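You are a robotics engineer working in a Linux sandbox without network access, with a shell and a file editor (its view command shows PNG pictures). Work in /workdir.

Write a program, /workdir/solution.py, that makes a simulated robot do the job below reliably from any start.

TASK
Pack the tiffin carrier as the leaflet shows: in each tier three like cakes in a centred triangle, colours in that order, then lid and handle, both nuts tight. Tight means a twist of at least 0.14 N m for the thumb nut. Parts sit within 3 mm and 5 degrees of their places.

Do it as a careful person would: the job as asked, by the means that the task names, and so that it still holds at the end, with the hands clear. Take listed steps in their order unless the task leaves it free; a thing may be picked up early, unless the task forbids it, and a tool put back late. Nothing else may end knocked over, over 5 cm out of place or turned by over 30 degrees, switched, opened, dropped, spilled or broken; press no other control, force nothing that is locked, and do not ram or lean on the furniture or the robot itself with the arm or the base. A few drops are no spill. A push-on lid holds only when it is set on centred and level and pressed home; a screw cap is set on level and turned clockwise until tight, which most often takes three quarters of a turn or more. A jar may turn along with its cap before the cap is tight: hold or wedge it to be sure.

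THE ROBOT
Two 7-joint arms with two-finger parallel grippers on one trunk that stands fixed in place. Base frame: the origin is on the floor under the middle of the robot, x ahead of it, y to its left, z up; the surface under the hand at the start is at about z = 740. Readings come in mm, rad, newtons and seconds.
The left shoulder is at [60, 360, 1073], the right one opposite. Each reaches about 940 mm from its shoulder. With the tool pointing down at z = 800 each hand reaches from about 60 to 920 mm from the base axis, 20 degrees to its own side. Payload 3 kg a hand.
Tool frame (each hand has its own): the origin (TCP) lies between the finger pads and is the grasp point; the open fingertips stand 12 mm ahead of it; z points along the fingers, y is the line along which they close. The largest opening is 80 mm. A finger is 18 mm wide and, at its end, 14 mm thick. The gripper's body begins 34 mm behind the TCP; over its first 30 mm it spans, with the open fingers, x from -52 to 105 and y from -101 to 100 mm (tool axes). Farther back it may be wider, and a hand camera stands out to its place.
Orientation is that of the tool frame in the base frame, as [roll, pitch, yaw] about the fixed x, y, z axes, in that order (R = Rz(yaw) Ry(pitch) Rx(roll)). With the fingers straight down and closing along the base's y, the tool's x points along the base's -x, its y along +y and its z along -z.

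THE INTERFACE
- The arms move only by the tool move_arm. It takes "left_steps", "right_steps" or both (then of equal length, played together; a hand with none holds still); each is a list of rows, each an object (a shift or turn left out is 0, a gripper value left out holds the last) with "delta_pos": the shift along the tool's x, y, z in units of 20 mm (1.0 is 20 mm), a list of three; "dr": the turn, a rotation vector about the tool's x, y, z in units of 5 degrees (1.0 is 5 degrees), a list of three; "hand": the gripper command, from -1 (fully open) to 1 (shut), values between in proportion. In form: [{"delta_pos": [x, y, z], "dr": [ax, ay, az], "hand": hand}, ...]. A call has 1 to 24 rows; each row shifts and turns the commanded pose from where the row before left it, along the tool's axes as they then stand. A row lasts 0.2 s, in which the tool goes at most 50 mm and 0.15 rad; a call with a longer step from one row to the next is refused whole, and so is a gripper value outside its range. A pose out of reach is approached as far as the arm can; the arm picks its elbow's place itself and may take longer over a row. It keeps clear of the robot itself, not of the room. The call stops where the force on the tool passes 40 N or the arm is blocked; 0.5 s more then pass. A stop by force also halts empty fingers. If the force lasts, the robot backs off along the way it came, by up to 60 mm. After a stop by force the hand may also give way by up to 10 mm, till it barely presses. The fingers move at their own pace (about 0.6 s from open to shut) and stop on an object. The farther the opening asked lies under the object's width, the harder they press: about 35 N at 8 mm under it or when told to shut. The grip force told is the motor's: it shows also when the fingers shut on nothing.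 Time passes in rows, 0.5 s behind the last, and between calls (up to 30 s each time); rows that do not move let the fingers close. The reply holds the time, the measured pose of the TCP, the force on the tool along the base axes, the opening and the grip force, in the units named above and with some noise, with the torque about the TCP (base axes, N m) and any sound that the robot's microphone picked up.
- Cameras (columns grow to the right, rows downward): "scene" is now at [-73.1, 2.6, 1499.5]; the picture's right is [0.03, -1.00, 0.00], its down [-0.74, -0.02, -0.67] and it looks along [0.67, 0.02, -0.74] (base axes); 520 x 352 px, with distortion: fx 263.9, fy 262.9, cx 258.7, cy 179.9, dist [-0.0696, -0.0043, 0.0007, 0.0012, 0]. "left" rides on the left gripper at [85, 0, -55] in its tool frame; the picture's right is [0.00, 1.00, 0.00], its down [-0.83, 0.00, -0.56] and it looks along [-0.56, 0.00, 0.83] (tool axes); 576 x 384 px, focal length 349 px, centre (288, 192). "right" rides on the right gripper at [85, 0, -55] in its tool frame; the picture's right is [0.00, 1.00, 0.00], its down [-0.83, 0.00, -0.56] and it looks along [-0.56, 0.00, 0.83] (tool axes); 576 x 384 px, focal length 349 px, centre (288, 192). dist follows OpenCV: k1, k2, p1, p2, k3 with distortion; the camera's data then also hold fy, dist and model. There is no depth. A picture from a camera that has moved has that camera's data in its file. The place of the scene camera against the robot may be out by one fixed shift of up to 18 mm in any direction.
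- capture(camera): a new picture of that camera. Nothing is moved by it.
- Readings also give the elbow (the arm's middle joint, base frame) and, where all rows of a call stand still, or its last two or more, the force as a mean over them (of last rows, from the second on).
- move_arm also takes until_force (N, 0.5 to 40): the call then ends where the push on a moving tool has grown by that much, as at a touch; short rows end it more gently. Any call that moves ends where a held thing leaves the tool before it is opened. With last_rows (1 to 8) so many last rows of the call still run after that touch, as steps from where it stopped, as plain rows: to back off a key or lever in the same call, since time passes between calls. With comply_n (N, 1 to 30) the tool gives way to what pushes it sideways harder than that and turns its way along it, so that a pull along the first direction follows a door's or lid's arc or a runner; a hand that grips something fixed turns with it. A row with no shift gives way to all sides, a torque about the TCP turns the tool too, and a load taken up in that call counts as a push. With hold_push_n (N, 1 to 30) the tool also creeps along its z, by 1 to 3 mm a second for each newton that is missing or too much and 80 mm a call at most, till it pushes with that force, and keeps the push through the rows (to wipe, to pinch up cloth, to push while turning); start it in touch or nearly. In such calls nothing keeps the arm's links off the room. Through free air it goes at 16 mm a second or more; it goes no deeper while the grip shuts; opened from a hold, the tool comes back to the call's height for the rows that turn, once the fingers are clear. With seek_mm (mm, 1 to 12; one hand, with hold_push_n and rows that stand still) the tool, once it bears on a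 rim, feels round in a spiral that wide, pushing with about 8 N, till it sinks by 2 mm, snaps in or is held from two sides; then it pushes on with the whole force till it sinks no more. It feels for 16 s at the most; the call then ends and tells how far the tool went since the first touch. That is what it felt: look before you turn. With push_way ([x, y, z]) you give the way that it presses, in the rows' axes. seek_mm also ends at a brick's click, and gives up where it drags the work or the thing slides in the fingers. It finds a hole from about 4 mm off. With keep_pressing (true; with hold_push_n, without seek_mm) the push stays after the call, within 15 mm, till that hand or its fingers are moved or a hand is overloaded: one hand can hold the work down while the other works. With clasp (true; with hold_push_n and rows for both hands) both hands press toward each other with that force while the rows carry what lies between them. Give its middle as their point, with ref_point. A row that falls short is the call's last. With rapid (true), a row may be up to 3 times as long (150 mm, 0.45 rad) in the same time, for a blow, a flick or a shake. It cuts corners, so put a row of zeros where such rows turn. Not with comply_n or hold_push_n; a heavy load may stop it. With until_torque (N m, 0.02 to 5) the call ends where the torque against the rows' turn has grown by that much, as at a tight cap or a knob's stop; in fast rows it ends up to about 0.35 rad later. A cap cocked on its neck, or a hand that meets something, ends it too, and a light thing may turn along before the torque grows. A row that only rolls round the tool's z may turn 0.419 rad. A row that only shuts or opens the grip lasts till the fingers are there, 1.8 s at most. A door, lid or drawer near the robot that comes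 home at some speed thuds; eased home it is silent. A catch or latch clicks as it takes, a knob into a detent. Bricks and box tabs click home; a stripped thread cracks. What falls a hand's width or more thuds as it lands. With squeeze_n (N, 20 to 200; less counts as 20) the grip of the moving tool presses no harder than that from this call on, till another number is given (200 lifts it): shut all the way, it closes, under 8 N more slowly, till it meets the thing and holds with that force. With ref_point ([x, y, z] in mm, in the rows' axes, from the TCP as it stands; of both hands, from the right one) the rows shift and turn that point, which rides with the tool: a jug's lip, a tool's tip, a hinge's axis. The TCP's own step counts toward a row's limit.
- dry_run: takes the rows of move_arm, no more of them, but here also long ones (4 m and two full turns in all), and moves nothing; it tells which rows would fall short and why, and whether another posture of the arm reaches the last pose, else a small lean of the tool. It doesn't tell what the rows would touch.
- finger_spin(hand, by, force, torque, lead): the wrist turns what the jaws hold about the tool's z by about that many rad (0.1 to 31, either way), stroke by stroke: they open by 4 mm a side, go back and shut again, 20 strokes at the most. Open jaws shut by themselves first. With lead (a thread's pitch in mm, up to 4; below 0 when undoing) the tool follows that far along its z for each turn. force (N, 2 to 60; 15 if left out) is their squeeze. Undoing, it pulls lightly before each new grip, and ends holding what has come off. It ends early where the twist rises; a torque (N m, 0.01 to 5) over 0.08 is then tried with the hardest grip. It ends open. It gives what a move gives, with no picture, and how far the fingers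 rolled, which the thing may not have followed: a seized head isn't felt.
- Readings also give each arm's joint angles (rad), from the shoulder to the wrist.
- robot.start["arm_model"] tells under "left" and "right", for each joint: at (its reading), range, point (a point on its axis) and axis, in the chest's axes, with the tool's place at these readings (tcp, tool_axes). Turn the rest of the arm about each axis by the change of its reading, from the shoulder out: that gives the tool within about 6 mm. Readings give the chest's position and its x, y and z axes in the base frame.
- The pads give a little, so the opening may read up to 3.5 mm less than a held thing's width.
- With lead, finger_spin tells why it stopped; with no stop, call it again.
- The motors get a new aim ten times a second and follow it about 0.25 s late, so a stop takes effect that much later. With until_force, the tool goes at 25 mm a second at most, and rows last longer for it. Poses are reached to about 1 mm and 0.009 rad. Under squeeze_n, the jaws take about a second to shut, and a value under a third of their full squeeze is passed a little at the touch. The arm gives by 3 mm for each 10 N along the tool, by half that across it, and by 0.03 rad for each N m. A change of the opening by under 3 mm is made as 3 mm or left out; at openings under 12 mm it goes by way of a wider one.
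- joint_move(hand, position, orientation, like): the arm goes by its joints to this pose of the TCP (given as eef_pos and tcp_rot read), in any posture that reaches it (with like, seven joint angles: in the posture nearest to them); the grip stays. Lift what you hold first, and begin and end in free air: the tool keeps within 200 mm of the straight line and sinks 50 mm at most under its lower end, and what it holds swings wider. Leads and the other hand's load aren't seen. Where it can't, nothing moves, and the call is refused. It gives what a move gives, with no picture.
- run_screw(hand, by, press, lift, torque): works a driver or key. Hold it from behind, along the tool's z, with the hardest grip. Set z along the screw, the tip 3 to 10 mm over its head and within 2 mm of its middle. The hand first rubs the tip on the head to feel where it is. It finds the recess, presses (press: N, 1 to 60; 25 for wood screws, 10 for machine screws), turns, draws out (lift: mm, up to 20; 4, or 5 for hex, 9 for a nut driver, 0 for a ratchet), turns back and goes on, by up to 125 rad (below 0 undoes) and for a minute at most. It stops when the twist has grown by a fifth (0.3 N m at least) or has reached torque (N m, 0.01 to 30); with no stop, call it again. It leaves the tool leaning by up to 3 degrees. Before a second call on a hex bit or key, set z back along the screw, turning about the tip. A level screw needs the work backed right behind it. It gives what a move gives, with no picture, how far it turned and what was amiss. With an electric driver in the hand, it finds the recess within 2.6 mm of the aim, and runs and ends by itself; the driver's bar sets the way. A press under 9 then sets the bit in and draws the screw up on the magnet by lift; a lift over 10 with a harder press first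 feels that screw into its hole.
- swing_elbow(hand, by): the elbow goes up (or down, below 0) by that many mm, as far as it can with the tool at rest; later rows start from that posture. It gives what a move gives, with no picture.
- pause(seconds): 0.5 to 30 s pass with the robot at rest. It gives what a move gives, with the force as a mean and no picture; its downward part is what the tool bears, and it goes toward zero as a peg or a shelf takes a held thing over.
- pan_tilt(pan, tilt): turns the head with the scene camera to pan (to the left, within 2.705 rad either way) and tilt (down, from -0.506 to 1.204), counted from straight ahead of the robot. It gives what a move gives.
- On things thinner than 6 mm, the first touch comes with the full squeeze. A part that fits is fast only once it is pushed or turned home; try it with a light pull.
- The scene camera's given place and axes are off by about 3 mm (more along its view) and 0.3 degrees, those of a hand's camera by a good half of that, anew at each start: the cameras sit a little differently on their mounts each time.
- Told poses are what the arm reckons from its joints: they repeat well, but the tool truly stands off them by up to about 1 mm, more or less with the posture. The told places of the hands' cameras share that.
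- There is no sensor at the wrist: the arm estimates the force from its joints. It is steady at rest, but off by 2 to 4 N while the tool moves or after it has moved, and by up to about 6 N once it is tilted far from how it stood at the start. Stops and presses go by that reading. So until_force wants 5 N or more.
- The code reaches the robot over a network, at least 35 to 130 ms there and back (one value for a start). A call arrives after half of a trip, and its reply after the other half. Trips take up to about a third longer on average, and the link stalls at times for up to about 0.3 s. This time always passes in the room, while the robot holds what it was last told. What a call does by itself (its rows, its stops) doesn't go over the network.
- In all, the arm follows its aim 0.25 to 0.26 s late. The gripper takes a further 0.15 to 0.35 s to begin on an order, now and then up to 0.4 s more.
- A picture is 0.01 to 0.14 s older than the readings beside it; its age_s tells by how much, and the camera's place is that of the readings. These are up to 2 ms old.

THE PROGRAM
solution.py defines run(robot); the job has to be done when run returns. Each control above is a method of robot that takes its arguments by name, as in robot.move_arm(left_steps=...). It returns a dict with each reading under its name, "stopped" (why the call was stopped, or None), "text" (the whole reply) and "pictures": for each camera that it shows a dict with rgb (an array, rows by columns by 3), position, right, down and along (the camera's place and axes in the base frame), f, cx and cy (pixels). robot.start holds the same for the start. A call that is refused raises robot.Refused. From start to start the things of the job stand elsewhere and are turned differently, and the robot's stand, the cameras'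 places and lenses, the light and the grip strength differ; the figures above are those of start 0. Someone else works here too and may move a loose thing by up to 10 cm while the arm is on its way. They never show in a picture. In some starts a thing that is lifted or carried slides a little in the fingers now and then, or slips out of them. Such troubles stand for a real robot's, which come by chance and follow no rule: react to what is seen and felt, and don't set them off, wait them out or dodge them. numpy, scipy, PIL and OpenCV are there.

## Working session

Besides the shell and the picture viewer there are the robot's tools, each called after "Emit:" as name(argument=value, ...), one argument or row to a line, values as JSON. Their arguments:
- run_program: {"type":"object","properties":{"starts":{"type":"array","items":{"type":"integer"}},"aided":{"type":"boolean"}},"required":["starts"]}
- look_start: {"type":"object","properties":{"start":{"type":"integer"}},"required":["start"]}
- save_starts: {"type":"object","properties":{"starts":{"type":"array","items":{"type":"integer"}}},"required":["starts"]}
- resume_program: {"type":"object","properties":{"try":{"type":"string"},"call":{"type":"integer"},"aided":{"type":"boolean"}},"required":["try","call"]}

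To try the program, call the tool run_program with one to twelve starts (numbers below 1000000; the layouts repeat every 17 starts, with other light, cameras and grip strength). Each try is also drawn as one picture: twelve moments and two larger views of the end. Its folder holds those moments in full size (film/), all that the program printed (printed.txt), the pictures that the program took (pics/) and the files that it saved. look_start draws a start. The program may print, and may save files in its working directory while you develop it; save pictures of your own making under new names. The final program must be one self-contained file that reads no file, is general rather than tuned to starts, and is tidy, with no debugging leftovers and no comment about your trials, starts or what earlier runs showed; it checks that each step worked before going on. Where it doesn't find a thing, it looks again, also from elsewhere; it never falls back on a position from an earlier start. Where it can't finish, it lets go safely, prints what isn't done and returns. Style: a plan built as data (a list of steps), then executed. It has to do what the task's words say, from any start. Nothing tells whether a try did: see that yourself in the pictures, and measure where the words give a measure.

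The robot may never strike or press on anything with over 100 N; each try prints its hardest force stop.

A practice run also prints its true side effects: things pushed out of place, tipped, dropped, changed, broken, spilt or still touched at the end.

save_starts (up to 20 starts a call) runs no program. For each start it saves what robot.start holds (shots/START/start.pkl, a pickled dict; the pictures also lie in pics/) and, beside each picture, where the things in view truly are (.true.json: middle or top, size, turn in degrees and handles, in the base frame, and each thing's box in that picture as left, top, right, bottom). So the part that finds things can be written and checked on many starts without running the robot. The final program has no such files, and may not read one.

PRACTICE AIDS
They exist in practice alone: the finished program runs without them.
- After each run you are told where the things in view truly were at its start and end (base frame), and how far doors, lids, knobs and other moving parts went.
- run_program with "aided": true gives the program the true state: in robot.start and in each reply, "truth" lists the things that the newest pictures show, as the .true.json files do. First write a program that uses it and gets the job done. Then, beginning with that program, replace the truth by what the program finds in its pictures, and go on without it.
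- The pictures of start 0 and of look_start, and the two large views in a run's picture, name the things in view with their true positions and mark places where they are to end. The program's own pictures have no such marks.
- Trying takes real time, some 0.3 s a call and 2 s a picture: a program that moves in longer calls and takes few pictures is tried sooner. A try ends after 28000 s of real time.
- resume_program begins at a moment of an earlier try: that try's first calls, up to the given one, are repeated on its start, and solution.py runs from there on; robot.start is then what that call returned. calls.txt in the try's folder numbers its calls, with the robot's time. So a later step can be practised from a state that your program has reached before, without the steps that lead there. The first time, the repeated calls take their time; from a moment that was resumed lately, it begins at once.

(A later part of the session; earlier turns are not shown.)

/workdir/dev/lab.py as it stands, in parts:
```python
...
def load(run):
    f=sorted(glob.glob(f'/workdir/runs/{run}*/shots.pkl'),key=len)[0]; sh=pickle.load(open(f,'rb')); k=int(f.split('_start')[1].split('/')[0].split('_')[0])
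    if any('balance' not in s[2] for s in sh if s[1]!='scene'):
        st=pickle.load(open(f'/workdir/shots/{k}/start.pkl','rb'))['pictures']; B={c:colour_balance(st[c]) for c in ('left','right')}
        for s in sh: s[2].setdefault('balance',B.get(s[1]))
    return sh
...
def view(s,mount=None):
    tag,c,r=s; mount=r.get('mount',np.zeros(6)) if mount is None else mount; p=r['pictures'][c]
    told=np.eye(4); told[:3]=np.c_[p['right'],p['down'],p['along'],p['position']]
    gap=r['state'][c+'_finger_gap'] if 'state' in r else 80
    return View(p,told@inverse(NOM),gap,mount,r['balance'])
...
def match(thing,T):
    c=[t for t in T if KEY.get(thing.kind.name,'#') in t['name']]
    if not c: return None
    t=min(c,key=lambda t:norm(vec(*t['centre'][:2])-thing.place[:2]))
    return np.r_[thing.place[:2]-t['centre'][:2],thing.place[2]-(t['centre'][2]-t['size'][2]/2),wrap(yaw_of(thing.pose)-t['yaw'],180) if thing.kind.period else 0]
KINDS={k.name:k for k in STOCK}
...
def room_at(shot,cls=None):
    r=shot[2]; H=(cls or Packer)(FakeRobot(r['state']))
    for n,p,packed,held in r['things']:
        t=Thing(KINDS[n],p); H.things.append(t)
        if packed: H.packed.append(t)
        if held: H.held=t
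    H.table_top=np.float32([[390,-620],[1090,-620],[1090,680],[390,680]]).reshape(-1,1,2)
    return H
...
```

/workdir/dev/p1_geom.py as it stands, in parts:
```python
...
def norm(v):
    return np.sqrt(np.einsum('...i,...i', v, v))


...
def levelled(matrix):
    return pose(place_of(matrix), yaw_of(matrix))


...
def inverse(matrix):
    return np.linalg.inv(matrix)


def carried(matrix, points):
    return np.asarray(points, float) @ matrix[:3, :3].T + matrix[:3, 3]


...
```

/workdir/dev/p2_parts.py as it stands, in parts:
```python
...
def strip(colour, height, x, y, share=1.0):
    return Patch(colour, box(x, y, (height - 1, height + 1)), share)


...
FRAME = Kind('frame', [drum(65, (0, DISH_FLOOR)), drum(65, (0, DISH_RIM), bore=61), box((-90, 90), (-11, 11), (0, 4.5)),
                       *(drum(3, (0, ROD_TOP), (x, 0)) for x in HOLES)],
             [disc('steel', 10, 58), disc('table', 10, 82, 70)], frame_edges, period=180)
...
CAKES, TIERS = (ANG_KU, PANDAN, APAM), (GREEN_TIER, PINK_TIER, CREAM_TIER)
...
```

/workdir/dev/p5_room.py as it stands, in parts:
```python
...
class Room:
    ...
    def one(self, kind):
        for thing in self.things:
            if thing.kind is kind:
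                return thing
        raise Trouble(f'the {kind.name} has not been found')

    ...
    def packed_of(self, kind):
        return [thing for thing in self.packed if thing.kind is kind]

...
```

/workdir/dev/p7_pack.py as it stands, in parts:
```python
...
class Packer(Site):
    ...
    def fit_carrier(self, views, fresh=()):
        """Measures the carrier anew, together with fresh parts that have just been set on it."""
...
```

```bash
cd /workdir; cat dev/p3_fit.py; cat dev/rec.py; cat dev/build.sh
```

```text
# ---------------------------------------------------------------- measuring in pictures

TABLE_COLOUR = vec(122, 88, 65)


def colour_balance(picture):
    """Gains that give the brown table, which fills much of the picture, its usual colour."""
    pixels = cv2.blur(picture['rgb'], (4, 4))[::4, ::4].reshape(-1, 3) + 1.0
    chroma = np.log(pixels[:, ::2] / pixels[:, 1:2])
    brown = (np.abs(chroma - (0.30, -0.30)) < (0.18, 0.25)).all(1)
    if brown.sum() < 300:
        return vec(1, 1, 1)
    brown &= norm(chroma - np.median(chroma[brown], 0)) < 0.15
    return TABLE_COLOUR / np.median(pixels[brown], 0)


class View:
    """A hand camera's picture; `mount` corrects the camera's told place on the hand."""

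    def __init__(self, picture, tool, gap, mount, balance):
        self.tool, self.gap = tool, gap
        self.focus, self.centre = picture['f'], vec(picture['cx'], picture['cy']) - 0.5
        told = np.eye(4)
        told[:3] = np.c_[picture['right'], picture['down'], picture['along'], picture['position']]
        self.camera = tool @ nudged(inverse(tool) @ told, mount)
        self.rgb = cv2.GaussianBlur((picture['rgb'] * balance).astype(np.float32), (0, 0), 0.7)
        self.open = self.beside_fingers()

    def beside_fingers(self):
        mask = np.ones(self.rgb.shape[:2], np.uint8)
        for centre, half, _ in finger_shape(self.gap):
            corners = centre + (half + 1.2) * np.array(list(itertools.product((-1, 1), repeat=3)))
            pixels = self.project(carried(self.tool, corners))
            cv2.fillConvexPoly(mask, cv2.convexHull(pixels.round().astype(np.int32)), 0)
        mask[:3] = mask[-3:] = mask[:, :3] = mask[:, -3:] = 0
        return mask

    @property
    def eye(self):
        return self.camera[:3, 3]

    def steepness(self):
        """A weight for each pixel: high where it looks straight down, zero behind the fingers."""
        rows, columns = np.indices(self.open.shape)
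        rays = np.dstack([columns - self.centre[0], rows - self.centre[1], np.full(rows.shape, self.focus)])
        return np.float32(self.open * np.maximum(-unit(rays) @ self.camera[2, :3], 0) ** 6)

    def chroma(self):
        rgb = self.rgb + 4
        return np.dstack([np.log(rgb[..., ::2] / rgb[..., 1:2]), rgb[..., 1]])

    def colour_mask(self, colour):
        return cv2.inRange(self.chroma, *COLOURS[colour]) > 0

    def project(self, points):
        local = (points - self.eye) @ self.camera[:3, :3]
        return local[..., :2] / np.maximum(local[..., 2:], 1.0) * self.focus + self.centre

    def sample(self, image, pixels):
        flat = pixels.reshape(-1, 2).astype(np.float32)
        grid = np.resize(flat, (len(flat) // 512 + 1, 512, 2))
        values = cv2.remap(image, grid, None, cv2.INTER_LINEAR)
        return values.reshape(-1, *image.shape[2:])[:len(flat)].reshape(*pixels.shape[:-1], *image.shape[2:])

    def shows(self, points, screens=()):
        """Which points lie in the picture, behind neither the fingers nor the screening things."""
        pixels = self.project(points)
        shown = ((pixels > 3) & (pixels < vec(*self.open.shape[::-1]) - 4)).all(1)
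        shapes = [(thing.kind.shape, thing.pose, 0.5 + 3 * thing.kind.roughness) for thing in screens]
        for shape, where, shrink in [(finger_shape(self.gap), self.tool, -0.8), *shapes]:
            local = inverse(where)
            shown[shown] = ~hidden_by(shape, carried(local, points[shown]), carried(local, self.eye), shrink)
        return shown

    def edges_of(self, thing, screens=()):
        """The thing's edge points that this view can show, in its own frame, with tangents and tints."""
        edges = thing.kind.edges(carried(inverse(thing.pose), self.eye))
        points, tangents = (np.vstack([edge[k] for edge in edges]) for k in (0, 1))
        tints = np.vstack([np.tile(edge.tint, (len(edge.points), 1)) for edge in edges])
        shown = self.shows(carried(thing.pose, points), screens)
        return points[shown], tangents[shown], tints[shown]

    def normals(self, points, tangents):
        along = unit(self.project(points + 0.1 * tangents) - self.project(points))
        return np.stack([-along[..., 1], along[..., 0]], -1)

    def contrast(self, pixels, normals, tints, blur=0.0):
        """How much the colour steps across edges at these pixels."""
        image = cv2.GaussianBlur(self.rgb, (0, 0), blur) if blur > 0.75 else self.rgb
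        across = max(0.75, 1.5 * blur) * normals
        step = self.sample(image, pixels - across) - self.sample(image, pixels + across)
        return np.where(tints.any(-1), (step * tints).sum(-1), norm(step))

    def find_edges(self, points, tangents, tints, reach, blur=0.0):
        """For each model point the best edge within `reach` pixels: place, normal and trust."""
        pixels, normals = self.project(points), self.normals(points, tangents)
        offsets = np.arange(-reach - 0.5, reach + 0.6, 0.5)
        probes = pixels + offsets[:, None, None] * normals
        aside = normals[:, ::-1] * (1, -1)
        strength = self.contrast(np.array([probes - aside, probes, probes + aside]), normals, tints, blur).mean(0)
        before, middle, after = strength[:-2], strength[1:-1], strength[2:]
        merit = ((middle >= before) & (middle > after) & (middle > 5)) * np.sqrt(np.abs(middle))
        merit *= np.exp(-0.7 * (offsets[1:-1, None] / reach) ** 2)
        best = merit.argmax(0), np.arange(len(points))
        before, middle, after = before[best], middle[best], after[best]
        offset = offsets[1:-1][best[0]] + 0.25 * (after - before) / np.maximum(2 * middle - before - after, 1e-6)
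        trust = (merit[best] > 0) * np.clip(middle / 25, 0, 1)
        return pixels + np.clip(offset, -reach, reach)[:, None] * normals, normals, trust


def span(limit, step):
    count = math.ceil(limit / step)
    return np.arange(-count, count + 1) * step


def edge_scores(thing, twists, views, screens, blur=0.0):
    """How well the thing's edges stand out in the views when it is moved by each of the twists."""
    turns = (Rotation.from_rotvec(twists[:, 3:]).as_matrix() @ thing.pose[:3, :3]).transpose(0, 2, 1)
    scores = np.zeros(len(twists))
    for view in views:
        points, tangents, tints = view.edges_of(thing, {thing, *screens})
        if len(points):
            world = points @ turns + (thing.place + twists[:, :3])[:, None]
            pixels = view.project(world)
            contrast = view.contrast(pixels, view.normals(world, tangents @ turns), tints, blur)
            scores += (np.clip(contrast, -10, 30) * view.sample(view.open, pixels)).sum(1)
    return scores


def search(thing, views, screens=(), side=0.0, yaw=0.0, pivot=None):
    """Moves a standing thing, within these limits, to where its edges stand out best."""
    step = max(side / 10, 1.5 * min(norm(thing.place - view.eye) / view.focus for view in views))
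    ranges = span(side, step), span(side, step), span(math.radians(yaw), step / thing.kind.radius)
    twists = np.array([(x, y, 0, 0, 0, turn) for x, y, turn in itertools.product(*ranges)])
    if pivot is not None:
        twists[:, :3] += Rotation.from_rotvec(twists[:, 3:]).apply(thing.place - pivot) + pivot - thing.place
    thing.pose = nudged(thing.pose, twists[edge_scores(thing, twists, views, screens).argmax()])


def search_in_hand(thing, view, play):
    """Moves a held thing to where its edges stand out best, by random trials from coarse to fine.

    `play` is how far it may have slid along the tool's three axes and turned about them.
    """
    chance, axes, lever = np.random.default_rng(0), view.tool[:3, :3], thing.place - place_of(view.tool)
    freedom = np.r_[play[:3], np.radians(play[3:])]
    slides = chance.uniform(-1, 1, (1500, 6)) * freedom
    for blur in (6, 4, 2.5, 1.5):
        turns = slides[:, 3:] @ axes.T
        twists = np.c_[slides[:, :3] @ axes.T + Rotation.from_rotvec(turns).apply(lever) - lever, turns]
        best = np.argsort(-edge_scores(thing, twists, [view], (), blur))[:20]
        slides = np.vstack([slides[best], np.repeat(slides[best], 30, 0) + chance.normal(0, blur / 40, (600, 6)) * freedom])
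    thing.pose = nudged(thing.pose, twists[best[0]])


def fit(freedom, views, screens=(), reaches=(4, 3, 2, 1.5, 1.5), view_spread=0.1, mount_spread=1e-3, drifts=()):
    """Fits things' edges to the views by robust least squares.

    `freedom` gives for each thing how far it may be off: sideways, in height, in tilt and in yaw.
    Each view may shift on its own by about view_spread, and all together on the hand by about
    mount_spread; the twist of that common shift is returned. `drifts` are first guesses of the views' shifts.
    """
    things = list(freedom)
    camera_spread = np.r_[1, 1, 1, np.radians([0.12] * 3)]
    spread = np.concatenate([np.r_[side, side, height, np.radians([tilt, tilt, yaw if thing.kind.period else 1e-3])]
                             for thing, (side, height, tilt, yaw) in freedom.items()]
                            + [camera_spread * view_spread] * len(views) + [camera_spread * mount_spread])
    total, cameras = np.zeros(len(spread)), [view.camera for view in views]
    for view, own, drift in zip(views, total.reshape(-1, 6)[len(things):], drifts):
        view.camera, own[:3] = shifted(view.camera, drift), drift
    for round_number, reach in enumerate(reaches):
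        if round_number in (0, 2):
            models = [(t, v, *view.edges_of(thing, {*things, *screens}))
                      for t, thing in enumerate(things) for v, view in enumerate(views)]
        matches = []
        for t, v, points, tangents, tints in models:
            if len(points):
                thing, view = things[t], views[v]
                world = carried(thing.pose, points)
                slack = (thing.kind.roughness + 0.1) * view.focus / np.median(norm(world - view.eye))
                found = view.find_edges(world, tangents @ thing.pose[:3, :3].T, tints, reach + 2 * slack, slack)
                matches.append((t, v, points, slack, *found))
        for _ in range(3):
            matrix, pull = np.diag(spread ** -2.0), -total / spread ** 2
            hits, counts = np.zeros((2, len(things)))
            for t, v, points, slack, targets, normals, trust in matches:
                view, world = views[v], carried(things[t].pose, points)
                pixels = view.project(world)
                miss = ((targets - pixels) * normals).sum(1)
                slope = np.c_[normals * view.focus, -((pixels - view.centre) * normals).sum(1)]
                slope = slope / ((world - view.eye) @ view.camera[:3, 2])[:, None] @ view.camera[:3, :3].T
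                lever = np.cross(world - view.eye, slope)
                rows = np.zeros((len(world), len(spread) // 6, 6))
                rows[:, t] = np.c_[slope, np.cross(world - things[t].place, slope)]
                rows[:, len(things) + v] = -np.c_[slope, lever]
                rows[:, -1] = -np.c_[slope @ view.tool[:3, :3], lever @ view.tool[:3, :3]]
                rows = rows.reshape(len(world), -1)
                weight = trust / (1 + (miss / (0.3 * reach + 2 * slack)) ** 2) ** 2 / (1 + slack ** 2)
                matrix += rows.T @ (rows * weight[:, None])
                pull += rows.T @ (weight * miss)
                hits[t] += ((np.abs(miss) < 1 + 1.5 * slack) & (trust > 0.3)).sum()
                counts[t] += len(miss)
            step = np.linalg.solve(matrix, pull)
            total += step
            twists = step.reshape(-1, 6)
            for thing, twist, hit, count in zip(things, twists, hits, counts):
                thing.pose, thing.support, thing.seen = nudged(thing.pose, twist), hit / max(count, 1), int(hit)
            for view, twist in zip(views, twists[len(things):]):
                view.camera = nudged(view.camera, twist + (twists[-1].reshape(2, 3) @ view.tool[:3, :3].T).ravel())
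    for view, camera in zip(views, cameras):
        view.fitted = view.camera  # DEV
        view.camera = camera
    return total[-6:]


class Chart:
    """Views laid over one another on a level grid, to find things by their colours."""

    CELL = 2.0

    def __init__(self, views, low, high):
        self.views, self.low = views, vec(*low[:2])
        self.size = tuple(int(cells) for cells in (vec(*high[:2]) - self.low) / self.CELL)
        self.layers = {}

    def layer(self, colour, height):
        """For each cell at that height, the share of the views that show the colour there."""
        if (colour, height) not in self.layers:
            sums = np.zeros((*self.size[::-1], 2), np.float32)
            for view in self.views:
                plane = np.c_[self.CELL * np.eye(3)[:, :2], vec(*self.low, height) - view.eye]
                lens = np.array([[view.focus, 0, view.centre[0]], [0, view.focus, view.centre[1]], [0, 0, 1]])
                image = np.dstack([view.colour_mask(colour) * view.steepness, view.steepness])
                sums += cv2.warpPerspective(image, lens @ view.camera[:3, :3].T @ plane, self.size,
                                            flags=cv2.INTER_LINEAR | cv2.WARP_INVERSE_MAP)
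            self.layers[colour, height] = sums[..., 0] / (sums[..., 1] + 1e-4)
        return self.layers[colour, height]

    def likeness(self, kind, yaw, level):
        steps = span(self.CELL * int(kind.radius / self.CELL + 12), self.CELL)
        score = 1.0
        for colour, solid, share in kind.patches:
            grid = np.stack([*np.meshgrid(steps, steps), np.full((len(steps),) * 2, solid.centre[2])], -1)
            kernel = np.float32(distance_to([solid], carried(pose(yaw=-yaw), grid)) <= 0)
            shown = cv2.filter2D(self.layer(colour, level + solid.centre[2]), -1, kernel / kernel.sum(),
                                 borderType=cv2.BORDER_CONSTANT)
            score = score * (np.minimum(shown / share, 1) if share else 1 - shown)
        return score

    def find(self, kind, level=TABLE):
        """Yields likely things of a kind, the likeliest first."""
        scores = np.array([self.likeness(kind, yaw, level) for yaw in kind.yaws])
        best = scores.max(0)
        while best.max() > 0.35:
            row, column = np.unravel_index(best.argmax(), best.shape)
            thing = Thing(kind, pose((*(self.low + self.CELL * vec(column, row)), level),
                                     kind.yaws[scores[:, row, column].argmax()]))
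            thing.likeness = best.max()  # DEV
            yield thing
            cv2.circle(best, (int(column), int(row)), int(1.4 * kind.radius / self.CELL), 0, -1)


# ---- dev recording
import pickle
np.set_printoptions(suppress=True, precision=2, linewidth=170)
SHOTS = []
TAG = ['']
ROOM = []
def _look(self):
    r = self.robot.capture(camera=self.side)
    r['state'] = {k: v for k, v in self.readings.items() if k.startswith(('left_', 'right_', 'time'))}
    r['mount'], r['balance'] = self.mount.copy(), self.balance
    r['things'] = [(t.kind.name, t.pose.copy(), t in ROOM[0].packed, t is self.load) for t in ROOM[0].things] if ROOM else []
    SHOTS.append((TAG[0], self.side, r))
    return View(r['pictures'][self.side], self.pose, self.gap, self.mount, self.balance)
Arm.look = _look
def save(): pickle.dump(SHOTS, open('shots.pkl', 'wb'))
def say(arm, tag=''):
    p = arm.pose
    print(arm.side[0], tag, place_of(p), 'h %.2f tilt %.2f' % (heading_of(p), tilt_of(p)), 'F', arm.reading('contact_force'), 'M', arm.reading('moment'), 'gap', arm.gap, 'grip', arm.reading('grip_force'), 't', arm.readings['time'], str(arm.readings['stopped'] or '')[:150])
def truth(robot, name=''):
    return [t for t in robot.capture(camera='scene')['truth'] if name in t['name']]
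def show_truth(robot, name=''):
    for t in truth(robot, name): print('   ', {k: v for k, v in t.items() if k not in ('box', 'size')})
NOTES = []
def note(*a): NOTES.append(' '.join(map(str, a)))
def _fmt(x, arm):
    if isinstance(x, Thing):
        h = inverse(arm.pose) @ x.pose
        return '%s %s yaw %.1f %s tilt %.1f sup %.2f/%d' % (x.kind.name, x.place, yaw_of(x.pose), 'in hand %s' % place_of(h) if norm(place_of(h)) < 120 else '', tilt_of(x.pose), x.support, x.seen)
    return '%.2f' % x if isinstance(x, float) else str(x)
def LOG(tag, arm, *items):
    note('[%d]' % (len(SHOTS) - 1), '%.0fs' % arm.readings['time'], arm.side[0], tag, 'gap %.1f grip %.1f Fz %.1f' % (arm.gap, arm.reading('grip_force'), arm.reading('contact_force')[2]), '\n        '.join(_fmt(x, arm) for x in items))
CALLS = []
_call = Arm.call
def _logged(self, control, **a):
    r = _call(self, control, **a)
    rows = a.get(self.side + '_steps', [])
    CALLS.append('[%d] %.1f %s %s n%d %s %s -> %s h %.1f t %.1f F %s M %s gap %.1f grip %.1f %s' % (len(SHOTS) - 1, r['time'], self.side[0], control, len(rows), [round(40 - 40 * x['hand'], 1) for x in rows if 'hand' in x] or '', {k: v for k, v in a.items() if 'steps' not in k} or '', self.place, heading_of(self.pose), tilt_of(self.pose), self.reading('contact_force'), self.reading('moment'), self.gap, self.reading('grip_force'), (r['stopped'] or '')[:110] + ''.join(' <%s: %s>' % (k, str(v)[:150]) for k, v in r.items() if not k.startswith(('left_', 'right_', 'time', 'chest', 'head', 'stopped', 'text', 'pictures', 'truth')))))
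    return r
Arm.call = _logged
def save():
    pickle.dump(SHOTS, open('shots.pkl', 'wb')); open('notes.txt', 'w').write('\n'.join(NOTES) + '\n'); open('log.txt', 'w').write('\n'.join(CALLS) + '\n')
#!/bin/sh
cd /workdir; cat dev/p[0-9]_*.py dev/rec.py dev/$1 > solution.py; python3 -m py_compile solution.py
```

```bash
cd /workdir; ls runs | tail -30; awk '/handle/ || f{f=1} f' runs/059_start28/notes.txt | grep -n "" | sed -n '1,5p' | cut -c1-200; grep -n "^\[12[0-9]\]\|^\[13[0-9]\]" -A2 runs/059_start28/notes.txt | cut -c1-210 | head -120
```

```text
055_start39
055_start58
056_start35
057_start36
058_start37
058_start38
058_start54
058_start63
059_start27
059_start28
059_start30
059_start31
059_start32
059_start33
059_start55
059_start71
060_start27
060_start32
060_start33
060_start58
061_start32
061_start33
061_start58
062_start27
062_start32
062_start33
062_start58
063_start32
063_start33
063_start58
1:[120] 1025s l fill gap 79.9 grip 0.0 Fz 1.6 handle
2:        []
3:        0
4:[122] 1037s l carrier gap 79.9 grip 0.1 Fz 2.1 frame [639.3  -41.8  740.23] yaw -93.2  tilt 0.1 sup 0.90/318
5:        lid [640.26 -42.38 874.35] yaw -93.1  tilt 0.0 sup 0.94/362
324:[120] 1025s l carrier gap 79.9 grip 0.0 Fz 1.6 frame [637.78 -41.39 740.18] yaw -93.5  tilt 0.2 sup 0.89/359
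325-        lid [638.83 -42.23 874.38] yaw -93.1  tilt 0.1 sup 0.94/362
326:[120] 1025s l fill gap 79.9 grip 0.0 Fz 1.6 lid
327-        [[0.2, 0.9, 42.3]]
328-        0
329:[120] 1025s l fill gap 79.9 grip 0.0 Fz 1.6 handle
330-        []
331-        0
332:[122] 1037s l carrier gap 79.9 grip 0.1 Fz 2.1 frame [639.3  -41.8  740.23] yaw -93.2  tilt 0.1 sup 0.90/318
333-        lid [640.26 -42.38 874.35] yaw -93.1  tilt 0.0 sup 0.94/362
334:[124] 1053s r under gap 79.9 grip 0.1 Fz 0.4 handle [530.55 -16.27 740.  ] yaw 93.6 in hand [17.73  0.93 77.1 ] tilt 0.0 sup 0.75/568
335-        handle [530.81 -15.59 739.7 ] yaw 93.6 in hand [17.5   1.6  77.46] tilt 0.1 sup 0.95/260
336:[124] 1059s r taken gap 74.2 grip 43.3 Fz -0.2 handle [530.73 -15.88 740.  ] yaw 93.6 in hand [ 5.88  0.14 28.73] tilt 0.3 sup 0.75/568
337-        24.49
338:[125] 1064s r sight gap 74.2 grip 43.1 Fz -0.9 handle [639.67 -41.27 937.8 ] yaw 86.8 in hand [ 5.88  0.14 28.73] tilt 0.2 sup 0.75/568
339-        handle [639.92 -41.93 937.62] yaw 86.7 in hand [ 5.63 -0.5  28.97] tilt 0.4 sup 0.94/220
340-        handle [639.99 -41.85 937.59] yaw 86.7 in hand [ 5.58 -0.42 29.02] tilt 0.5 sup 0.95/221
341:[125] 1064s l carrier gap 79.9 grip 0.1 Fz 1.1 frame [639.29 -41.47 739.82] yaw -93.2  tilt 0.1 sup 0.93/166
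342-        lid [640.46 -42.04 874.17] yaw -93.1  tilt 0.0 sup 0.82/143
343:[125] 1066s r aligned gap 74.2 grip 42.6 Fz -1.3 [-0.21 -0.15 -0.69  0.08 -0.09  0.  ]
344:[126] 1068s r sight gap 74.2 grip 43.2 Fz -0.6 handle [639.39 -41.36 912.7 ] yaw 86.8 in hand [ 5.63 -0.5  28.97] tilt 0.2 sup 0.75/568
345-        handle [639.49 -41.6  912.73] yaw 86.7 in hand [ 5.52 -0.73 28.98] tilt 0.1 sup 0.93/211
346-        handle [639.48 -41.6  912.73] yaw 86.7 in hand [ 5.53 -0.73 28.97] tilt 0.1 sup 0.93/211
347:[126] 1068s r engaged gap 74.2 grip 43.2 Fz -0.6 False
348-        handle [639.49 -41.6  912.73] yaw 86.7 in hand [ 5.52 -0.73 28.98] tilt 0.1 sup 0.75/568
349:[126] 1072s r seated gap 74.2 grip 42.6 Fz 0.1 [ -0.33   0.46 164.03]
350:[128] 1086s l carrier gap 79.9 grip 0.1 Fz 1.3 frame [637.23 -41.86 739.81] yaw -93.1  tilt 0.1 sup 0.64/121
351-        handle [639.66 -41.17 903.39] yaw -92.9  tilt 0.9 sup 0.96/526
352:[128] 1086s l fill gap 79.9 grip 0.1 Fz 1.3 handle
353-        [[-0.8, 2.4, 163.6]]
354-        1
355:[130] 1105s l carrier gap 79.9 grip 0.0 Fz 1.9 frame [637.99 -42.85 739.75] yaw -92.0  tilt 0.1 sup 0.76/138
356-        handle [639.91 -41.17 903.27] yaw -93.0  tilt 1.4 sup 0.95/525
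357:[132] 1119s r under gap 79.9 grip 0.1 Fz -0.2 handle [639.69 -41.12 903.27] yaw 87.1 in hand [-0.06 -0.54 77.23] tilt 0.0 sup 0.95/525
358-        handle [639.78 -40.97 903.61] yaw 87.1 in hand [-0.14 -0.38 76.89] tilt 0.1 sup 0.96/215
359:[132] 1125s r taken gap 74.2 grip 42.1 Fz 1.3 handle [639.72 -41.03 903.64] yaw 87.1 in hand [-0.38 -0.06 26.36] tilt 0.1 sup 0.95/525
360-        5.08
361:[133] 1130s r sight gap 74.2 grip 43.0 Fz -1.3 handle [637.33 -42.3  938.04] yaw 88.0 in hand [-0.38 -0.06 26.36] tilt 0.1 sup 0.95/525
362-        handle [637.64 -42.83 937.87] yaw 88.0 in hand [-0.71 -0.59 26.54] tilt 0.5 sup 0.98/221
363-        handle [637.67 -42.87 937.85] yaw 88.0 in hand [-0.74 -0.62 26.55] tilt 0.6 sup 0.98/221
364:[133] 1130s l carrier gap 79.9 grip 0.0 Fz 1.4 frame [639.22 -41.77 739.69] yaw -93.1  tilt 0.2 sup 0.91/196
365-        lid [640.51 -42.31 874.09] yaw -93.0  tilt 0.1 sup 0.96/150
366:[133] 1134s r aligned gap 74.2 grip 42.6 Fz -1.6 [-0.03  0.4   0.33 -0.22  0.07  0.23]
367:[134] 1136s r sight gap 74.2 grip 42.7 Fz -1.1 handle [638.68 -41.47 912.76] yaw 86.7 in hand [-0.71 -0.59 26.54] tilt 0.2 sup 0.95/525
368-        handle [638.86 -41.48 912.75] yaw 86.8 in hand [-0.89 -0.59 26.54] tilt 0.5 sup 0.96/215
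369-        handle [638.88 -41.48 912.74] yaw 86.8 in hand [-0.91 -0.58 26.55] tilt 0.5 sup 0.96/216
370:[134] 1136s r engaged gap 74.2 grip 42.7 Fz -1.1 False
371-        handle [638.86 -41.48 912.75] yaw 86.8 in hand [-0.89 -0.59 26.54] tilt 0.5 sup 0.95/525
372:[134] 1144s r seated gap 74.2 grip 42.9 Fz 0.8 [ -0.07   0.8  163.86]
373:[136] 1163s l carrier gap 79.9 grip 0.0 Fz 1.2 frame [632.31 -42.06 739.74] yaw -93.0  tilt 0.2 sup 0.64/133
374-        handle [640.15 -42.14 903.43] yaw -92.9  tilt 0.9 sup 0.93/534
375:[136] 1163s l fill gap 79.9 grip 0.0 Fz 1.2 handle
376-        [[-0.3, 7.8, 163.7]]
377-        1
378:[138] 1179s l carrier gap 79.9 grip 0.1 Fz -0.3 frame [639.03 -41.46 739.74] yaw -93.4  tilt 0.1 sup 0.74/136
379-        handle [640.18 -42.49 903.41] yaw -92.9  tilt 1.4 sup 0.94/528
380-[140] 1191s r under gap 79.9 grip 0.0 Fz 0.0 handle [639.53 -42.14 903.41] yaw 87.2 in hand [ 0.32  0.58 77.59] tilt 0.0 sup 0.94/528
```

```bash
cd /workdir; cat dev/lab.py; cat tmp/ed.py; cat tmp/v.py; cat dev/sim.py; cat tmp/t83.py
```

```text
import sys,pickle,glob,os
sys.path.insert(0,'/workdir/dev')
for f in sorted(glob.glob('/workdir/dev/p[0-9]_*.py')): exec(compile(open(f).read(),f,'exec'))
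np.set_printoptions(suppress=True,precision=2,linewidth=170)
def load(run):
    f=sorted(glob.glob(f'/workdir/runs/{run}*/shots.pkl'),key=len)[0]; sh=pickle.load(open(f,'rb')); k=int(f.split('_start')[1].split('/')[0].split('_')[0])
    if any('balance' not in s[2] for s in sh if s[1]!='scene'):
        st=pickle.load(open(f'/workdir/shots/{k}/start.pkl','rb'))['pictures']; B={c:colour_balance(st[c]) for c in ('left','right')}
        for s in sh: s[2].setdefault('balance',B.get(s[1]))
    return sh
NOM=np.eye(4); _a=math.atan2(85,125); NOM[:3]=np.c_[[0,1,0],[-math.cos(_a),0,-math.sin(_a)],[-math.sin(_a),0,math.cos(_a)],[85,0,-55]]
def view(s,mount=None):
    tag,c,r=s; mount=r.get('mount',np.zeros(6)) if mount is None else mount; p=r['pictures'][c]
    told=np.eye(4); told[:3]=np.c_[p['right'],p['down'],p['along'],p['position']]
    gap=r['state'][c+'_finger_gap'] if 'state' in r else 80
    return View(p,told@inverse(NOM),gap,mount,r['balance'])
def draw(v,bodies,screens=(),zoom=2,fitted=True,crop=None):
    im=np.clip(v.rgb[...,::-1],0,255).astype(np.uint8); im=cv2.resize(im,None,fx=zoom,fy=zoom,interpolation=cv2.INTER_CUBIC)
    cam=v.camera
    if fitted and hasattr(v,'fitted'): v.camera=v.fitted
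    sol=list(bodies)+list(screens); allp=[]
    for b in bodies:
        P,T,W=v.edges_of(b,sol)
        if not len(P): continue
        X=carried(b.pose,P); t,n,tr=v.find_edges(X,T@b.pose[:3,:3].T,W,1.5); uv=v.project(X); allp.append(uv)
        ok=(np.abs(((t-uv)*n).sum(1))<1)&(tr>.3)
        for u,o in zip(uv,ok): cv2.circle(im,tuple(((u+.5)*zoom*16-8).astype(int)),10,(255,0,0) if o else (0,0,255),-1,cv2.LINE_AA,4)
    v.camera=cam
    if crop and allp:
        a=np.vstack(allp); c=(a.min(0)+a.max(0))/2*zoom; h=(a.max(0)-a.min(0)).max()/2*zoom+12*zoom
        M=np.array([[1,0,h-c[0]],[0,1,h-c[1]]])*(crop/2/h); im=cv2.warpAffine(im,M,(crop,crop),flags=cv2.INTER_LINEAR)
    return np.ascontiguousarray(im[::-1,::-1])
def tile(ims,cols,out='/workdir/tmp/s.png'):
    ims=list(ims)
    while len(ims)%cols: ims.append(ims[0]*0)
    cv2.imwrite(out,np.vstack([np.hstack(ims[i:i+cols]) for i in range(0,len(ims),cols)]))
def desc(b): return '%s yaw %.2f tilt %.2f sup %.2f n %d'%(place_of(b.pose),yaw_of(b.pose),tilt_of(b.pose),b.support,b.seen)
def groups(items):
    """items: (body, views). Per edge group: least-squares outward and upward offset in mm."""
    G={}
    for b,views in items:
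        for v in views:
            cam=v.camera; v.camera=v.fitted
            for k,e in enumerate(b.kind.edges(carried(inverse(b.pose),v.eye))):
                if not len(e.points): continue
                X=carried(b.pose,e.points); s=v.shows(X,[b])
                if s.sum()<2: continue
                X=X[s]; T=e.tangents[s]@b.pose[:3,:3].T; t,n,tr=v.find_edges(X,T,np.tile(e.tint,(len(X),1)),2.5); uv=v.project(X)
                out=np.cross(T,UP); vert=norm(out)<.3
                out[vert]=np.cross(T,v.eye-X)[vert]; out=unit(out)
                G.setdefault(k,[]).append(np.c_[((v.project(X+out)-uv)*n).sum(1),((v.project(X+UP)-uv)*n).sum(1),((t-uv)*n).sum(1),tr])
            v.camera=cam
    for k,g in G.items():
        g=np.vstack(g); x=np.zeros(2)
        for c in (2,1,.7,.5,.5,.5):
            w=g[:,3]/(1+((g[:,2]-g[:,:2]@x)/c)**2)**2
            x=np.linalg.solve(g[:,:2].T@(g[:,:2]*w[:,None])+np.eye(2)*.05,g[:,:2].T@(w*g[:,2]))
        r=g[:,2]-g[:,:2]@x; ok=(np.abs(r)<1)&(g[:,3]>.3)
        print(' group',k,'n',len(g),'out %.2f up %.2f'%tuple(x),'inl %.2f rms %.2f'%(ok.mean(),np.sqrt((r[ok]**2).mean()) if ok.any() else 0))
def survey_shots(k): return load(f'{"009" if k<9 else "010"}_start{k}')
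def true_things(shots):
    out=[]
    for s in shots:
        for t in s[2].get('truth',[]):
            if not any(u['name']==t['name'] and norm(np.subtract(u['centre'],t['centre']))<12 for u in out): out.append(t)
    return out
KEY={'frame':'frame','green tier':'tier','pink tier':'tier','cream tier':'tier','lid':'lid','handle':'handle','thumb nut':'nut','red cake':'ang','green cake':'pandan','yellow cake':'apam'}
def match(thing,T):
    c=[t for t in T if KEY.get(thing.kind.name,'#') in t['name']]
    if not c: return None
    t=min(c,key=lambda t:norm(vec(*t['centre'][:2])-thing.place[:2]))
    return np.r_[thing.place[:2]-t['centre'][:2],thing.place[2]-(t['centre'][2]-t['size'][2]/2),wrap(yaw_of(thing.pose)-t['yaw'],180) if thing.kind.period else 0]
KINDS={k.name:k for k in STOCK}
class FakeRobot:
    def __init__(s,state):
        s.start={'chest position':[0,0,1073],'pictures':{c:{'rgb':np.zeros((8,8,3),np.uint8)} for c in ('left','right')},**state}
def room_at(shot,cls=None):
    r=shot[2]; H=(cls or Packer)(FakeRobot(r['state']))
    for n,p,packed,held in r['things']:
        t=Thing(KINDS[n],p); H.things.append(t)
        if packed: H.packed.append(t)
        if held: H.held=t
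    H.table_top=np.float32([[390,-620],[1090,-620],[1090,680],[390,680]]).reshape(-1,1,2)
    return H
def LOG(*a): pass
def sub(f,a,b):
    f='/workdir/dev/'+f; s=open(f).read(); assert s.count(a)==1,(f,a[:60],s.count(a)); open(f,'w').write(s.replace(a,b))
def between(f,a,z,b):
    f='/workdir/dev/'+f; s=open(f).read(); assert s.count(a)==1,(f,a[:60],s.count(a)); i=s.index(a); j=s.index(z,i+1) if z else len(s); open(f,'w').write(s[:i]+b+s[j:])
exec(open('/workdir/dev/lab.py').read())
sh=load(sys.argv[1]); ims=[]
for i in eval(sys.argv[2]):
    H=room_at(sh[i]); v=view(sh[i]); things=[t for t in H.things if t.kind.edges] if len(sys.argv)>5 else []
    im=draw(v,things,zoom=float(sys.argv[4])); cv2.putText(im,str(i),(5,25),0,.8,(0,255,255),2); ims.append(im)
tile(ims,int(sys.argv[3]))
exec(open('/workdir/dev/lab.py').read())
import time
class Bot:
    class Refused(Exception): pass
    def __init__(s,state):
        s.start={'chest position':[0,0,1073],'pictures':{c:{'rgb':np.zeros((8,8,3),np.uint8)} for c in ('left','right')},**state}
        s.r=dict(s.start); s.r['time']=0; s.H=None; s.worst=(99,''); s.events=[]
        for c,y in (('left',520),('right',-520)): s.set(c,tool_pose((450,y,1110))); s.r[c+'_finger_gap']=80; s.r[c+'_grip_force']=0; s.r[c+'_joint angles']=[0]*7
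        s.start=dict(s.r)
    def set(s,c,p): s.r[c+'_eef_pos']=place_of(p); s.r[c+'_tcp_rot']=Rotation.from_matrix(p[:3,:3]).as_euler('xyz')
    def pause(s,seconds): s.r['time']+=seconds+.5; return dict(s.r,stopped=None)
    def move_arm(s,**a):
        c='left' if 'left_steps' in a else 'right'; arm=s.H.arms[c=='right']; p=arm.pose; rows=a[c+'_steps']; assert len(rows)<=24
        cloud=s.H.cloud(arm.load,s.H.target) if s.check else None
        for r in rows:
            if 'hand' in r:
                g=40-40*r['hand']; t=s.H.target
                if t and norm(t.place-arm.place)<80 and g<sum(GRIPS[t.kind].held)/2+.1: s.r[c+'_finger_gap']=sum(GRIPS[t.kind].held)/2; s.r[c+'_grip_force']=2
                else: s.r[c+'_finger_gap']=g; s.r[c+'_grip_force']=0
                s.r['time']+=.5
            if 'dr' in r:
                d=np.array(r['delta_pos'])*20; w=np.radians(np.array(r['dr'])*5); assert norm(d)<50 and norm(w)<.15,(d,w)
                p=p@nudged(np.eye(4),np.r_[d,w])
                if arm.ease(p)<-4: s.set(c,p); return dict(s.r,stopped='out of reach %.0f at %s turn %.0f'%(arm.ease(p),place_of(p),arm.wrist_turn(p)))
                if s.check:
                    k=s.H.clearance(arm,p,s.r[c+'_finger_gap'],cloud,10)
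                    if k<s.worst[0]: s.worst=(round(k,1),s.H.doing,place_of(p))
            s.r['time']+=.3 if 'until_force' in a else .2
        s.r['time']+=.6; s.set(c,p); return dict(s.r,stopped=None)
Arm.look=lambda self:None
Arm.press=lambda self,target,force,stride=3:(self.move(target if target[2,3]>self.place[2]-15.5 and False else target,stride),False)[1]
class Sim(Packer):
    target=None; doing=''
    def locate(s,arm,thing):
        s.target=None; s.look_at(arm,thing.place+10*UP,190+1.2*thing.kind.radius,30*arm.sign,-26); s.target=thing; s.doing=thing.kind.name
    def hover(s,way,thing,view): s.travel(way.arm,raised(way.tool,50)); way.arm.set_gap(way.gap); return True
    def fit_carrier(s,views,fresh=()):
        for t in fresh: t.support,t.seen=1,100
    def sight_load(s,arm): return None,0
    def thread(s,arm,over_seat): arm.move(over_seat(176 if arm.load.kind is NUT else 170 if arm.load.kind is HANDLE else 140),8)
    def sight_nut(s,arm,nut,tool):
        s.target=nut; s.doing='spin'
        for turn in (STROKE,0): s.travel(arm,raised(tool@pose(yaw=turn),45))
        return 1
    def screw_down(s,arm,nut,grasp,turns): arm.set_gap(36); arm.move(grasp()@pose(yaw=STROKE)); arm.move(grasp())
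    def lower(s,arm,goal): arm.move(goal@inverse(arm.hold),8)
    def calibrate(s,arm,thing):
        for aside,lean in ((80,-12),(0,15),(0,-25),(-90,-12),(-175,-12)): s.look_at(arm,thing.place+thing.kind.height/3*UP,270,aside*arm.sign,lean)
        arm.mount=arm.mount+1e-6
    def find_moved(s,view,*i): return []
    def slide_frame(s,d,lanes):
        p=s.one(FRAME).pose.copy(); super().slide_frame(d,lanes); effort(p,d.aim)>1 and s.robot.events.append('SLIDE%s%+d'%(place_of(d.aim)[:2].astype(int),round(wrap(yaw_of(d.aim)-yaw_of(p)))))
    def set_aside(s,thing,*a,**k):
        p=thing.place; super().set_aside(thing,*a,**k); s.robot.events.append('%s%s>%s'%(thing.kind.name.replace(' ','_'),p[:2].astype(int),thing.place[:2].astype(int)))
def make(k,check=True,jiggle=None):
    things,top,state=pickle.load(open(f'/workdir/tmp/layout{k}.pkl','rb'))
    b=Bot(state); b.check=check; H=Sim(b); H.robot=b; b.H=H; H.table_top=top
    H.things=[Thing(KINDS[n],p) for n,p in things]
    for t in H.things:
        if t.kind in CAKES: H.ground(t)
    return H

def random_layout(seed):
    """Parts drawn from the known layouts, relative to the table, with noise."""
    g=np.random.default_rng(seed); L=[pickle.load(open(f'/workdir/tmp/layout{k}.pkl','rb')) for k in range(17)]
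    def origin(l): t=l[1].reshape(-1,2); return vec(t[:,0].min(),(t[:,1].min()+t[:,1].max())/2,0)
    k=int(g.integers(17)); H=make(k,False); o=origin(L[k]); H.things=[t for t in H.things if t.kind in (TRAY,LEAFLET)]
    for kind,count in STOCK.items():
        for n in range(count if kind.edges else 0):
            for attempt in range(500):
                l=L[g.integers(17)]; c=[p for nm,p in l[0] if nm==kind.name or kind in CAKES and 'cake' in nm]; p=c[g.integers(len(c))]
                q=place_of(p)-origin(l)+o+vec(*g.normal(0,15+attempt/5,2),0); q[2]=TABLE
                t=Thing(kind,pose(q,yaw_of(p)+g.normal(0,8))); reach=min(level_distance(q,a.shoulder) for a in H.arms)
                if reach>(882 if kind in (*CAKES,NUT) else 820 if kind in TIERS else 770) or H.inside_table(q)<(0 if kind in CAKES else kind.radius*.6): continue
                foot=cKDTree(t.skin[:,:2])
                if all(foot.query(u.skin[:,:2])[0].min()>(22 if u.kind is not TRAY else 6) for u in H.things if not (u.kind is TRAY and kind in CAKES)): break
            else: raise Exception('no place')
            H.ground(t); H.things.append(t)
    return H
"""stress: python3 t83.py "[(layout,seed),...]" """
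exec(open('/workdir/dev/sim.py').read())
import traceback
class Rough(Sim):
    def find_parts(s):
        for arm in s.arms: s.make_way_for(arm); arm.set_gap(80)
    def close_on(s,arm,thing,tool):
        s.takes+=1
        if s.takes in s.bad: s.robot.events.append('*'); raise Trouble('injected')
        super().close_on(arm,thing,tool)
def note(*a): pass
TAG=['']
for k,seed in eval(sys.argv[1]):
    H=make(k,False) if k<17 else random_layout(k); H.robot.check=False; H.__class__=Rough; g=np.random.default_rng([k,seed]); H.takes=0
    H.bad={int(g.integers(1,7))} if seed else set()
    H.chance=np.random.default_rng([k,seed,1])
    for t in H.things:
        if seed and t.kind.edges: t.pose=shifted(t.pose,(*g.normal(0,1.5,2),0))
    t0=time.time(); msg='ok'; tr=[]
    for step in PLAN[1:]:
        for setbacks in range(4):
            try:
                if setbacks: H.recover()
                step.action(H,*step.arguments); break
            except Trouble as e:
                if 'injected' not in str(e): H.robot.events.append('<%s>'%e)
        else: msg='FAIL '+step.name; break
    f=H.one(FRAME)
    print((k,seed),msg,'%.0fs cpu %.0fs'%(H.robot.r['time'],time.time()-t0),'site',f.place[:2].astype(int),'strain %.0f'%H.strain_at(f.pose),' '.join(H.robot.events),flush=True)
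    if msg!='ok': pickle.dump([(t.kind.name,t.pose,t in H.packed) for t in H.things],open(f'/workdir/tmp/fail{k}.pkl','wb'))
```

```bash
cd /workdir; mkdir -p bak; cp -r dev bak/dev_2030; cat > tmp/t90.py <<'EOF'
"""replay fit_carrier: python3 t90.py run [run...]"""
exec(open('/workdir/dev/lab.py').read())
import re
for run in sys.argv[1:]:
    sh=load(run); L=open(glob.glob(f'/workdir/runs/{run}/notes.txt')[0]).read().split('\n')
    heads=[l for l in L if l.startswith('[')]
    rows=[]
    for n,l in enumerate(heads):
        m=re.match(r'\[(\d+)\] \d+s . carrier',l)
        if not m: continue
        i=int(m[1]); H=room_at(sh[i]); prev=heads[n-1]; nxt=heads[n+1] if n+1<len(heads) else ''
        single=prev.startswith('[%d]'%i) and (' sight ' in prev or ' engaged ' in prev)
        if sh[i][2]['things'] and any(t[3] for t in sh[i][2]['things']): single=True
        views=[view(sh[i])] if single else [view(sh[i-1]),view(sh[i])]
        fresh=[]
        if ' fill ' in nxt and nxt.startswith('[%d]'%i): fresh=H.packed_of(KINDS[nxt.split('Fz ')[1].split(' ',1)[1].strip()])
        for a in H.arms: a.load=None
        try: H.fit_carrier(views,fresh); ok='ok'
        except Trouble as e: ok='TROUBLE'
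        f=H.one(FRAME); T=sh[i][2].get('truth',[]); e=match(f,T)
        if e is None: continue
        rows.append((i,len(views),e,ok,[t.kind.name for t in fresh][:1],f.support,f.seen,[(t.kind.name,round(t.support,2),t.seen) for t in H.packed if t.seen and t is not f and t not in fresh],[np.round(carried(inverse(levelled(f.pose)),t.place)[:2],1).tolist() for t in fresh if t.kind not in CAKES]))
    E=np.array([r[2] for r in rows]); side=np.array([sh[r[0]][1]=='left' for r in rows])
    for s in (0,1):
        if (side==s).any(): E[side==s,:2]-=np.median(E[side==s,:2],0)
    print(run,len(rows),'rms %.2f'%np.sqrt((norm(E[:,:2])**2).mean()),'max %.1f'%norm(E[:,:2]).max(),'yaw rms %.2f'%E[:,3].std())
    for r,e in zip(rows,E):
        if norm(e[:2])>1.6 or r[3]!='ok' or (os.environ.get('V') and r[4] and 'cake' not in r[4][0]): print('   ',r[0],r[1],e,r[3],r[4],'%.2f/%d'%(r[5],r[6]),r[7],r[8])
EOF
time python3 tmp/t90.py 059_start28 059_start27 059_start30 059_start31 2>&1 | cut -c1-200
```

```text
059_start28 116 rms 3.98 max 8.6 yaw rms 0.28
    41 1 [-6.82  0.12  0.3  -0.25] ok [] 0.80/185 [('green tier', np.float64(0.98), 377)] []
    42 1 [-6.28  0.22  0.39 -0.64] ok [] 0.69/81 [('green tier', np.float64(0.98), 226)] []
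    44 2 [-7.54 -0.58  0.37 -0.29] ok ['red cake'] 0.85/398 [('green tier', np.float64(0.96), 721)] []
    47 1 [-7.37 -0.25  0.43 -0.3 ] ok [] 0.95/82 [('green tier', np.float64(0.89), 191)] []
    48 1 [-7.36 -0.29  0.43 -0.3 ] ok [] 0.00/0 [('green tier', np.float64(0.97), 142)] []
    50 2 [-7.27 -0.65  0.29 -0.31] ok ['red cake'] 0.86/407 [('green tier', np.float64(0.95), 714)] []
    61 2 [-7.21 -0.71  0.17 -0.31] ok [] 0.86/413 [('green tier', np.float64(0.95), 706)] []
    64 1 [-6.94 -1.15  0.16 -0.56] ok [] 0.92/92 [('green tier', np.float64(0.95), 118)] []
    67 2 [-7.08  0.28 -0.06 -0.34] ok ['pink tier'] 0.82/361 [] [[1.1, 0.7]]
    70 1 [-7.3   0.42  0.02 -0.29] ok [] 0.81/160 [('pink tier', np.float64(0.98), 357)] []
    71 1 [-7.24  0.6   0.1  -0.85] ok [] 0.76/96 [('pink tier', np.float64(0.97), 229)] []
    73 2 [-7.35  0.19  0.18 -0.35] ok ['green cake'] 0.85/376 [('pink tier', np.float64(0.96), 725)] []
    76 1 [-7.26  0.16  0.17 -0.37] ok [] 0.80/32 [('pink tier', np.float64(0.99), 250)] []
    77 1 [-7.24  0.09  0.17 -0.37] ok [] 0.00/0 [('pink tier', np.float64(0.99), 146)] []
    79 2 [-7.38  0.31  0.16 -0.33] ok ['green cake'] 0.82/362 [('pink tier', np.float64(0.96), 724)] []
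    82 1 [-7.4   0.32 -0.14 -0.29] ok [] 0.93/210 [('pink tier', np.float64(0.99), 331)] []
    83 1 [-7.46  0.28 -0.15 -0.19] ok [] 0.77/27 [('pink tier', np.float64(0.98), 259)] []
    85 2 [-7.38  0.15  0.13 -0.33] ok ['green cake'] 0.85/375 [('pink tier', np.float64(0.95), 716)] []
    96 1 [-6.64  0.03  0.46 -0.69] ok [] 0.84/145 [('cream tier', np.float64(0.98), 260)] []
    97 1 [-6.52  0.33  0.43 -0.92] ok [] 0.83/146 [('cream tier', np.float64(0.96), 225)] []
    99 2 [-6.61  0.18  0.18 -0.27] ok ['yellow cake'] 0.89/319 [('cream tier', np.float64(0.95), 720)] []
    102 1 [-6.5   0.15  0.18 -0.29] ok [] 0.62/10 [('cream tier', np.float64(0.97), 252)] []
    103 1 [-6.53  0.17  0.18 -0.29] ok [] 0.00/0 [('cream tier', np.float64(0.99), 145)] []
    105 2 [-6.57  0.17  0.16 -0.27] ok ['yellow cake'] 0.89/316 [('cream tier', np.float64(0.96), 718)] []
    111 1 [-6.44  0.37 -0.15 -0.23] ok [] 0.93/150 [('cream tier', np.float64(0.99), 308)] []
    112 1 [-6.17  0.41 -0.15 -0.23] ok [] 0.75/21 [('cream tier', np.float64(0.99), 257)] []
    114 2 [-6.49  0.17  0.1  -0.24] ok ['yellow cake'] 0.86/311 [('cream tier', np.float64(0.96), 726)] []
    122 2 [-6.49  0.2   0.23 -0.24] ok [] 0.90/318 [('lid', np.float64(0.94), 362)] []
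    125 1 [-6.51  0.53 -0.18 -0.18] ok [] 0.92/164 [('lid', np.float64(0.82), 144)] []
    128 2 [-8.58  0.16 -0.19 -0.05] ok ['handle'] 0.66/124 [] [[-0.8, 2.4]]
    130 2 [-7.83 -0.84 -0.25  1.02] ok [] 0.75/137 [('handle', np.float64(0.95), 525)] []
    133 1 [-6.58  0.22 -0.3  -0.07] ok [] 0.91/196 [('lid', np.float64(0.95), 149)] []
    136 2 [-6.14 -1.03 -0.35 -0.2 ] ok ['handle'] 0.71/126 [] [[-0.9, 0.4]]
    138 2 [-6.77  0.54 -0.26 -0.41] ok [] 0.74/136 [('handle', np.float64(0.94), 528)] []
    172 1 [ 2.13 -0.   -0.16 -0.31] ok [] 0.41/96 [('lid', np.float64(0.75), 89)] []
    174 1 [ 2.27  0.33 -0.14 -0.05] ok [] 0.40/93 [('lid', np.float64(0.77), 89)] []
    180 1 [ 1.33  1.07 -0.12  0.47] ok [] 0.38/88 [('lid', np.float64(0.76), 87)] []
    182 1 [ 1.24  1.23 -0.12  0.36] ok [] 0.39/91 [('lid', np.float64(0.75), 88)] []
    257 1 [ 1.73 -0.03 -0.34 -0.03] ok [] 0.40/90 [('lid', np.float64(0.74), 84)] []
    259 1 [ 2.03 -0.15 -0.34 -0.13] ok [] 0.40/89 [('lid', np.float64(0.75), 82)] []
    261 1 [ 1.84  0.   -0.34  0.12] ok [] 0.38/83 [('lid', np.float64(0.74), 81)] []
    263 1 [ 2.08  0.33 -0.35  0.38] ok [] 0.38/86 [('lid', np.float64(0.77), 87)] []
    265 1 [ 1.83  0.2  -0.35  0.34] ok [] 0.39/88 [('lid', np.float64(0.78), 87)] []
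    267 1 [ 1.88  0.21 -0.35  0.28] ok [] 0.40/92 [('lid', np.float64(0.74), 83)] []
    269 1 [ 1.82  0.14 -0.33  0.13] ok [] 0.41/92 [('lid', np.float64(0.75), 82)] []
    288 1 [ 1.44 -0.76 -0.36 -0.18] ok [] 0.49/73 [('lid', np.float64(0.92), 132)] []
    290 1 [ 1.67 -0.7  -0.36 -0.18] ok [] 0.47/68 [('lid', np.float64(0.9), 127)] []
    294 1 [ 1.7  -0.61 -0.34 -0.24] ok [] 0.48/70 [('lid', np.float64(0.91), 128)] []
    296 1 [ 1.74 -0.64 -0.34 -0.23] ok [] 0.47/66 [('lid', np.float64(0.9), 124)] []
    298 1 [ 1.63 -0.52 -0.32 -0.27] ok [] 0.44/67 [('lid', np.float64(0.92), 134)] []
    315 1 [ 2.31 -0.29 -0.33 -0.12] ok [] 0.37/82 [('lid', np.float64(0.74), 84)] []
    317 1 [ 2.24 -0.72 -0.32  0.25] ok [] 0.38/87 [('lid', np.float64(0.78), 87)] []
    319 1 [ 2.13 -0.92 -0.32  0.18] ok [] 0.39/91 [('lid', np.float64(0.73), 82)] []
    321 1 [ 2.12 -1.02 -0.32  0.01] ok [] 0.39/90 [('lid', np.float64(0.76), 85)] []
    323 1 [ 2.08 -0.92 -0.31  0.21] ok [] 0.39/89 [('lid', np.float64(0.74), 84)] []
    325 1 [ 2.08 -0.59 -0.3   0.34] ok [] 0.38/89 [('lid', np.float64(0.77), 88)] []
    327 1 [ 1.91 -1.02 -0.32  0.12] ok [] 0.37/87 [('lid', np.float64(0.78), 91)] []
    341 2 [ 0.62 -1.53 -0.33 -0.07] ok [] 0.57/217 [('lid', np.float64(0.93), 357)] []
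    344 1 [-0.61 -1.69 -0.33 -0.11] ok [] 0.35/54 [('lid', np.float64(0.91), 149)] []
    346 1 [-0.85 -1.75 -0.33 -0.12] ok [] 0.35/54 [('lid', np.float64(0.9), 149)] []
    348 1 [-0.72 -1.8  -0.33 -0.13] ok [] 0.35/55 [('lid', np.float64(0.9), 148)] []
    350 1 [-0.75 -1.88 -0.33 -0.14] ok [] 0.36/56 [('lid', np.float64(0.93), 152)] []
    352 1 [-0.6  -1.71 -0.33 -0.12] ok [] 0.33/51 [('lid', np.float64(0.93), 150)] []
    354 1 [-0.88 -1.83 -0.33 -0.13] ok [] 0.34/53 [('lid', np.float64(0.93), 152)] []
    356 1 [-0.91 -1.81 -0.33 -0.12] ok [] 0.34/54 [('lid', np.float64(0.92), 151)] []
059_start27 46 rms 0.29 max 0.6 yaw rms 0.20
059_start30 46 rms 0.47 max 1.1 yaw rms 0.20
059_start31 46 rms 0.44 max 1.1 yaw rms 0.26
real	0m44.880s
user	0m27.875s
sys	0m0.929s
```

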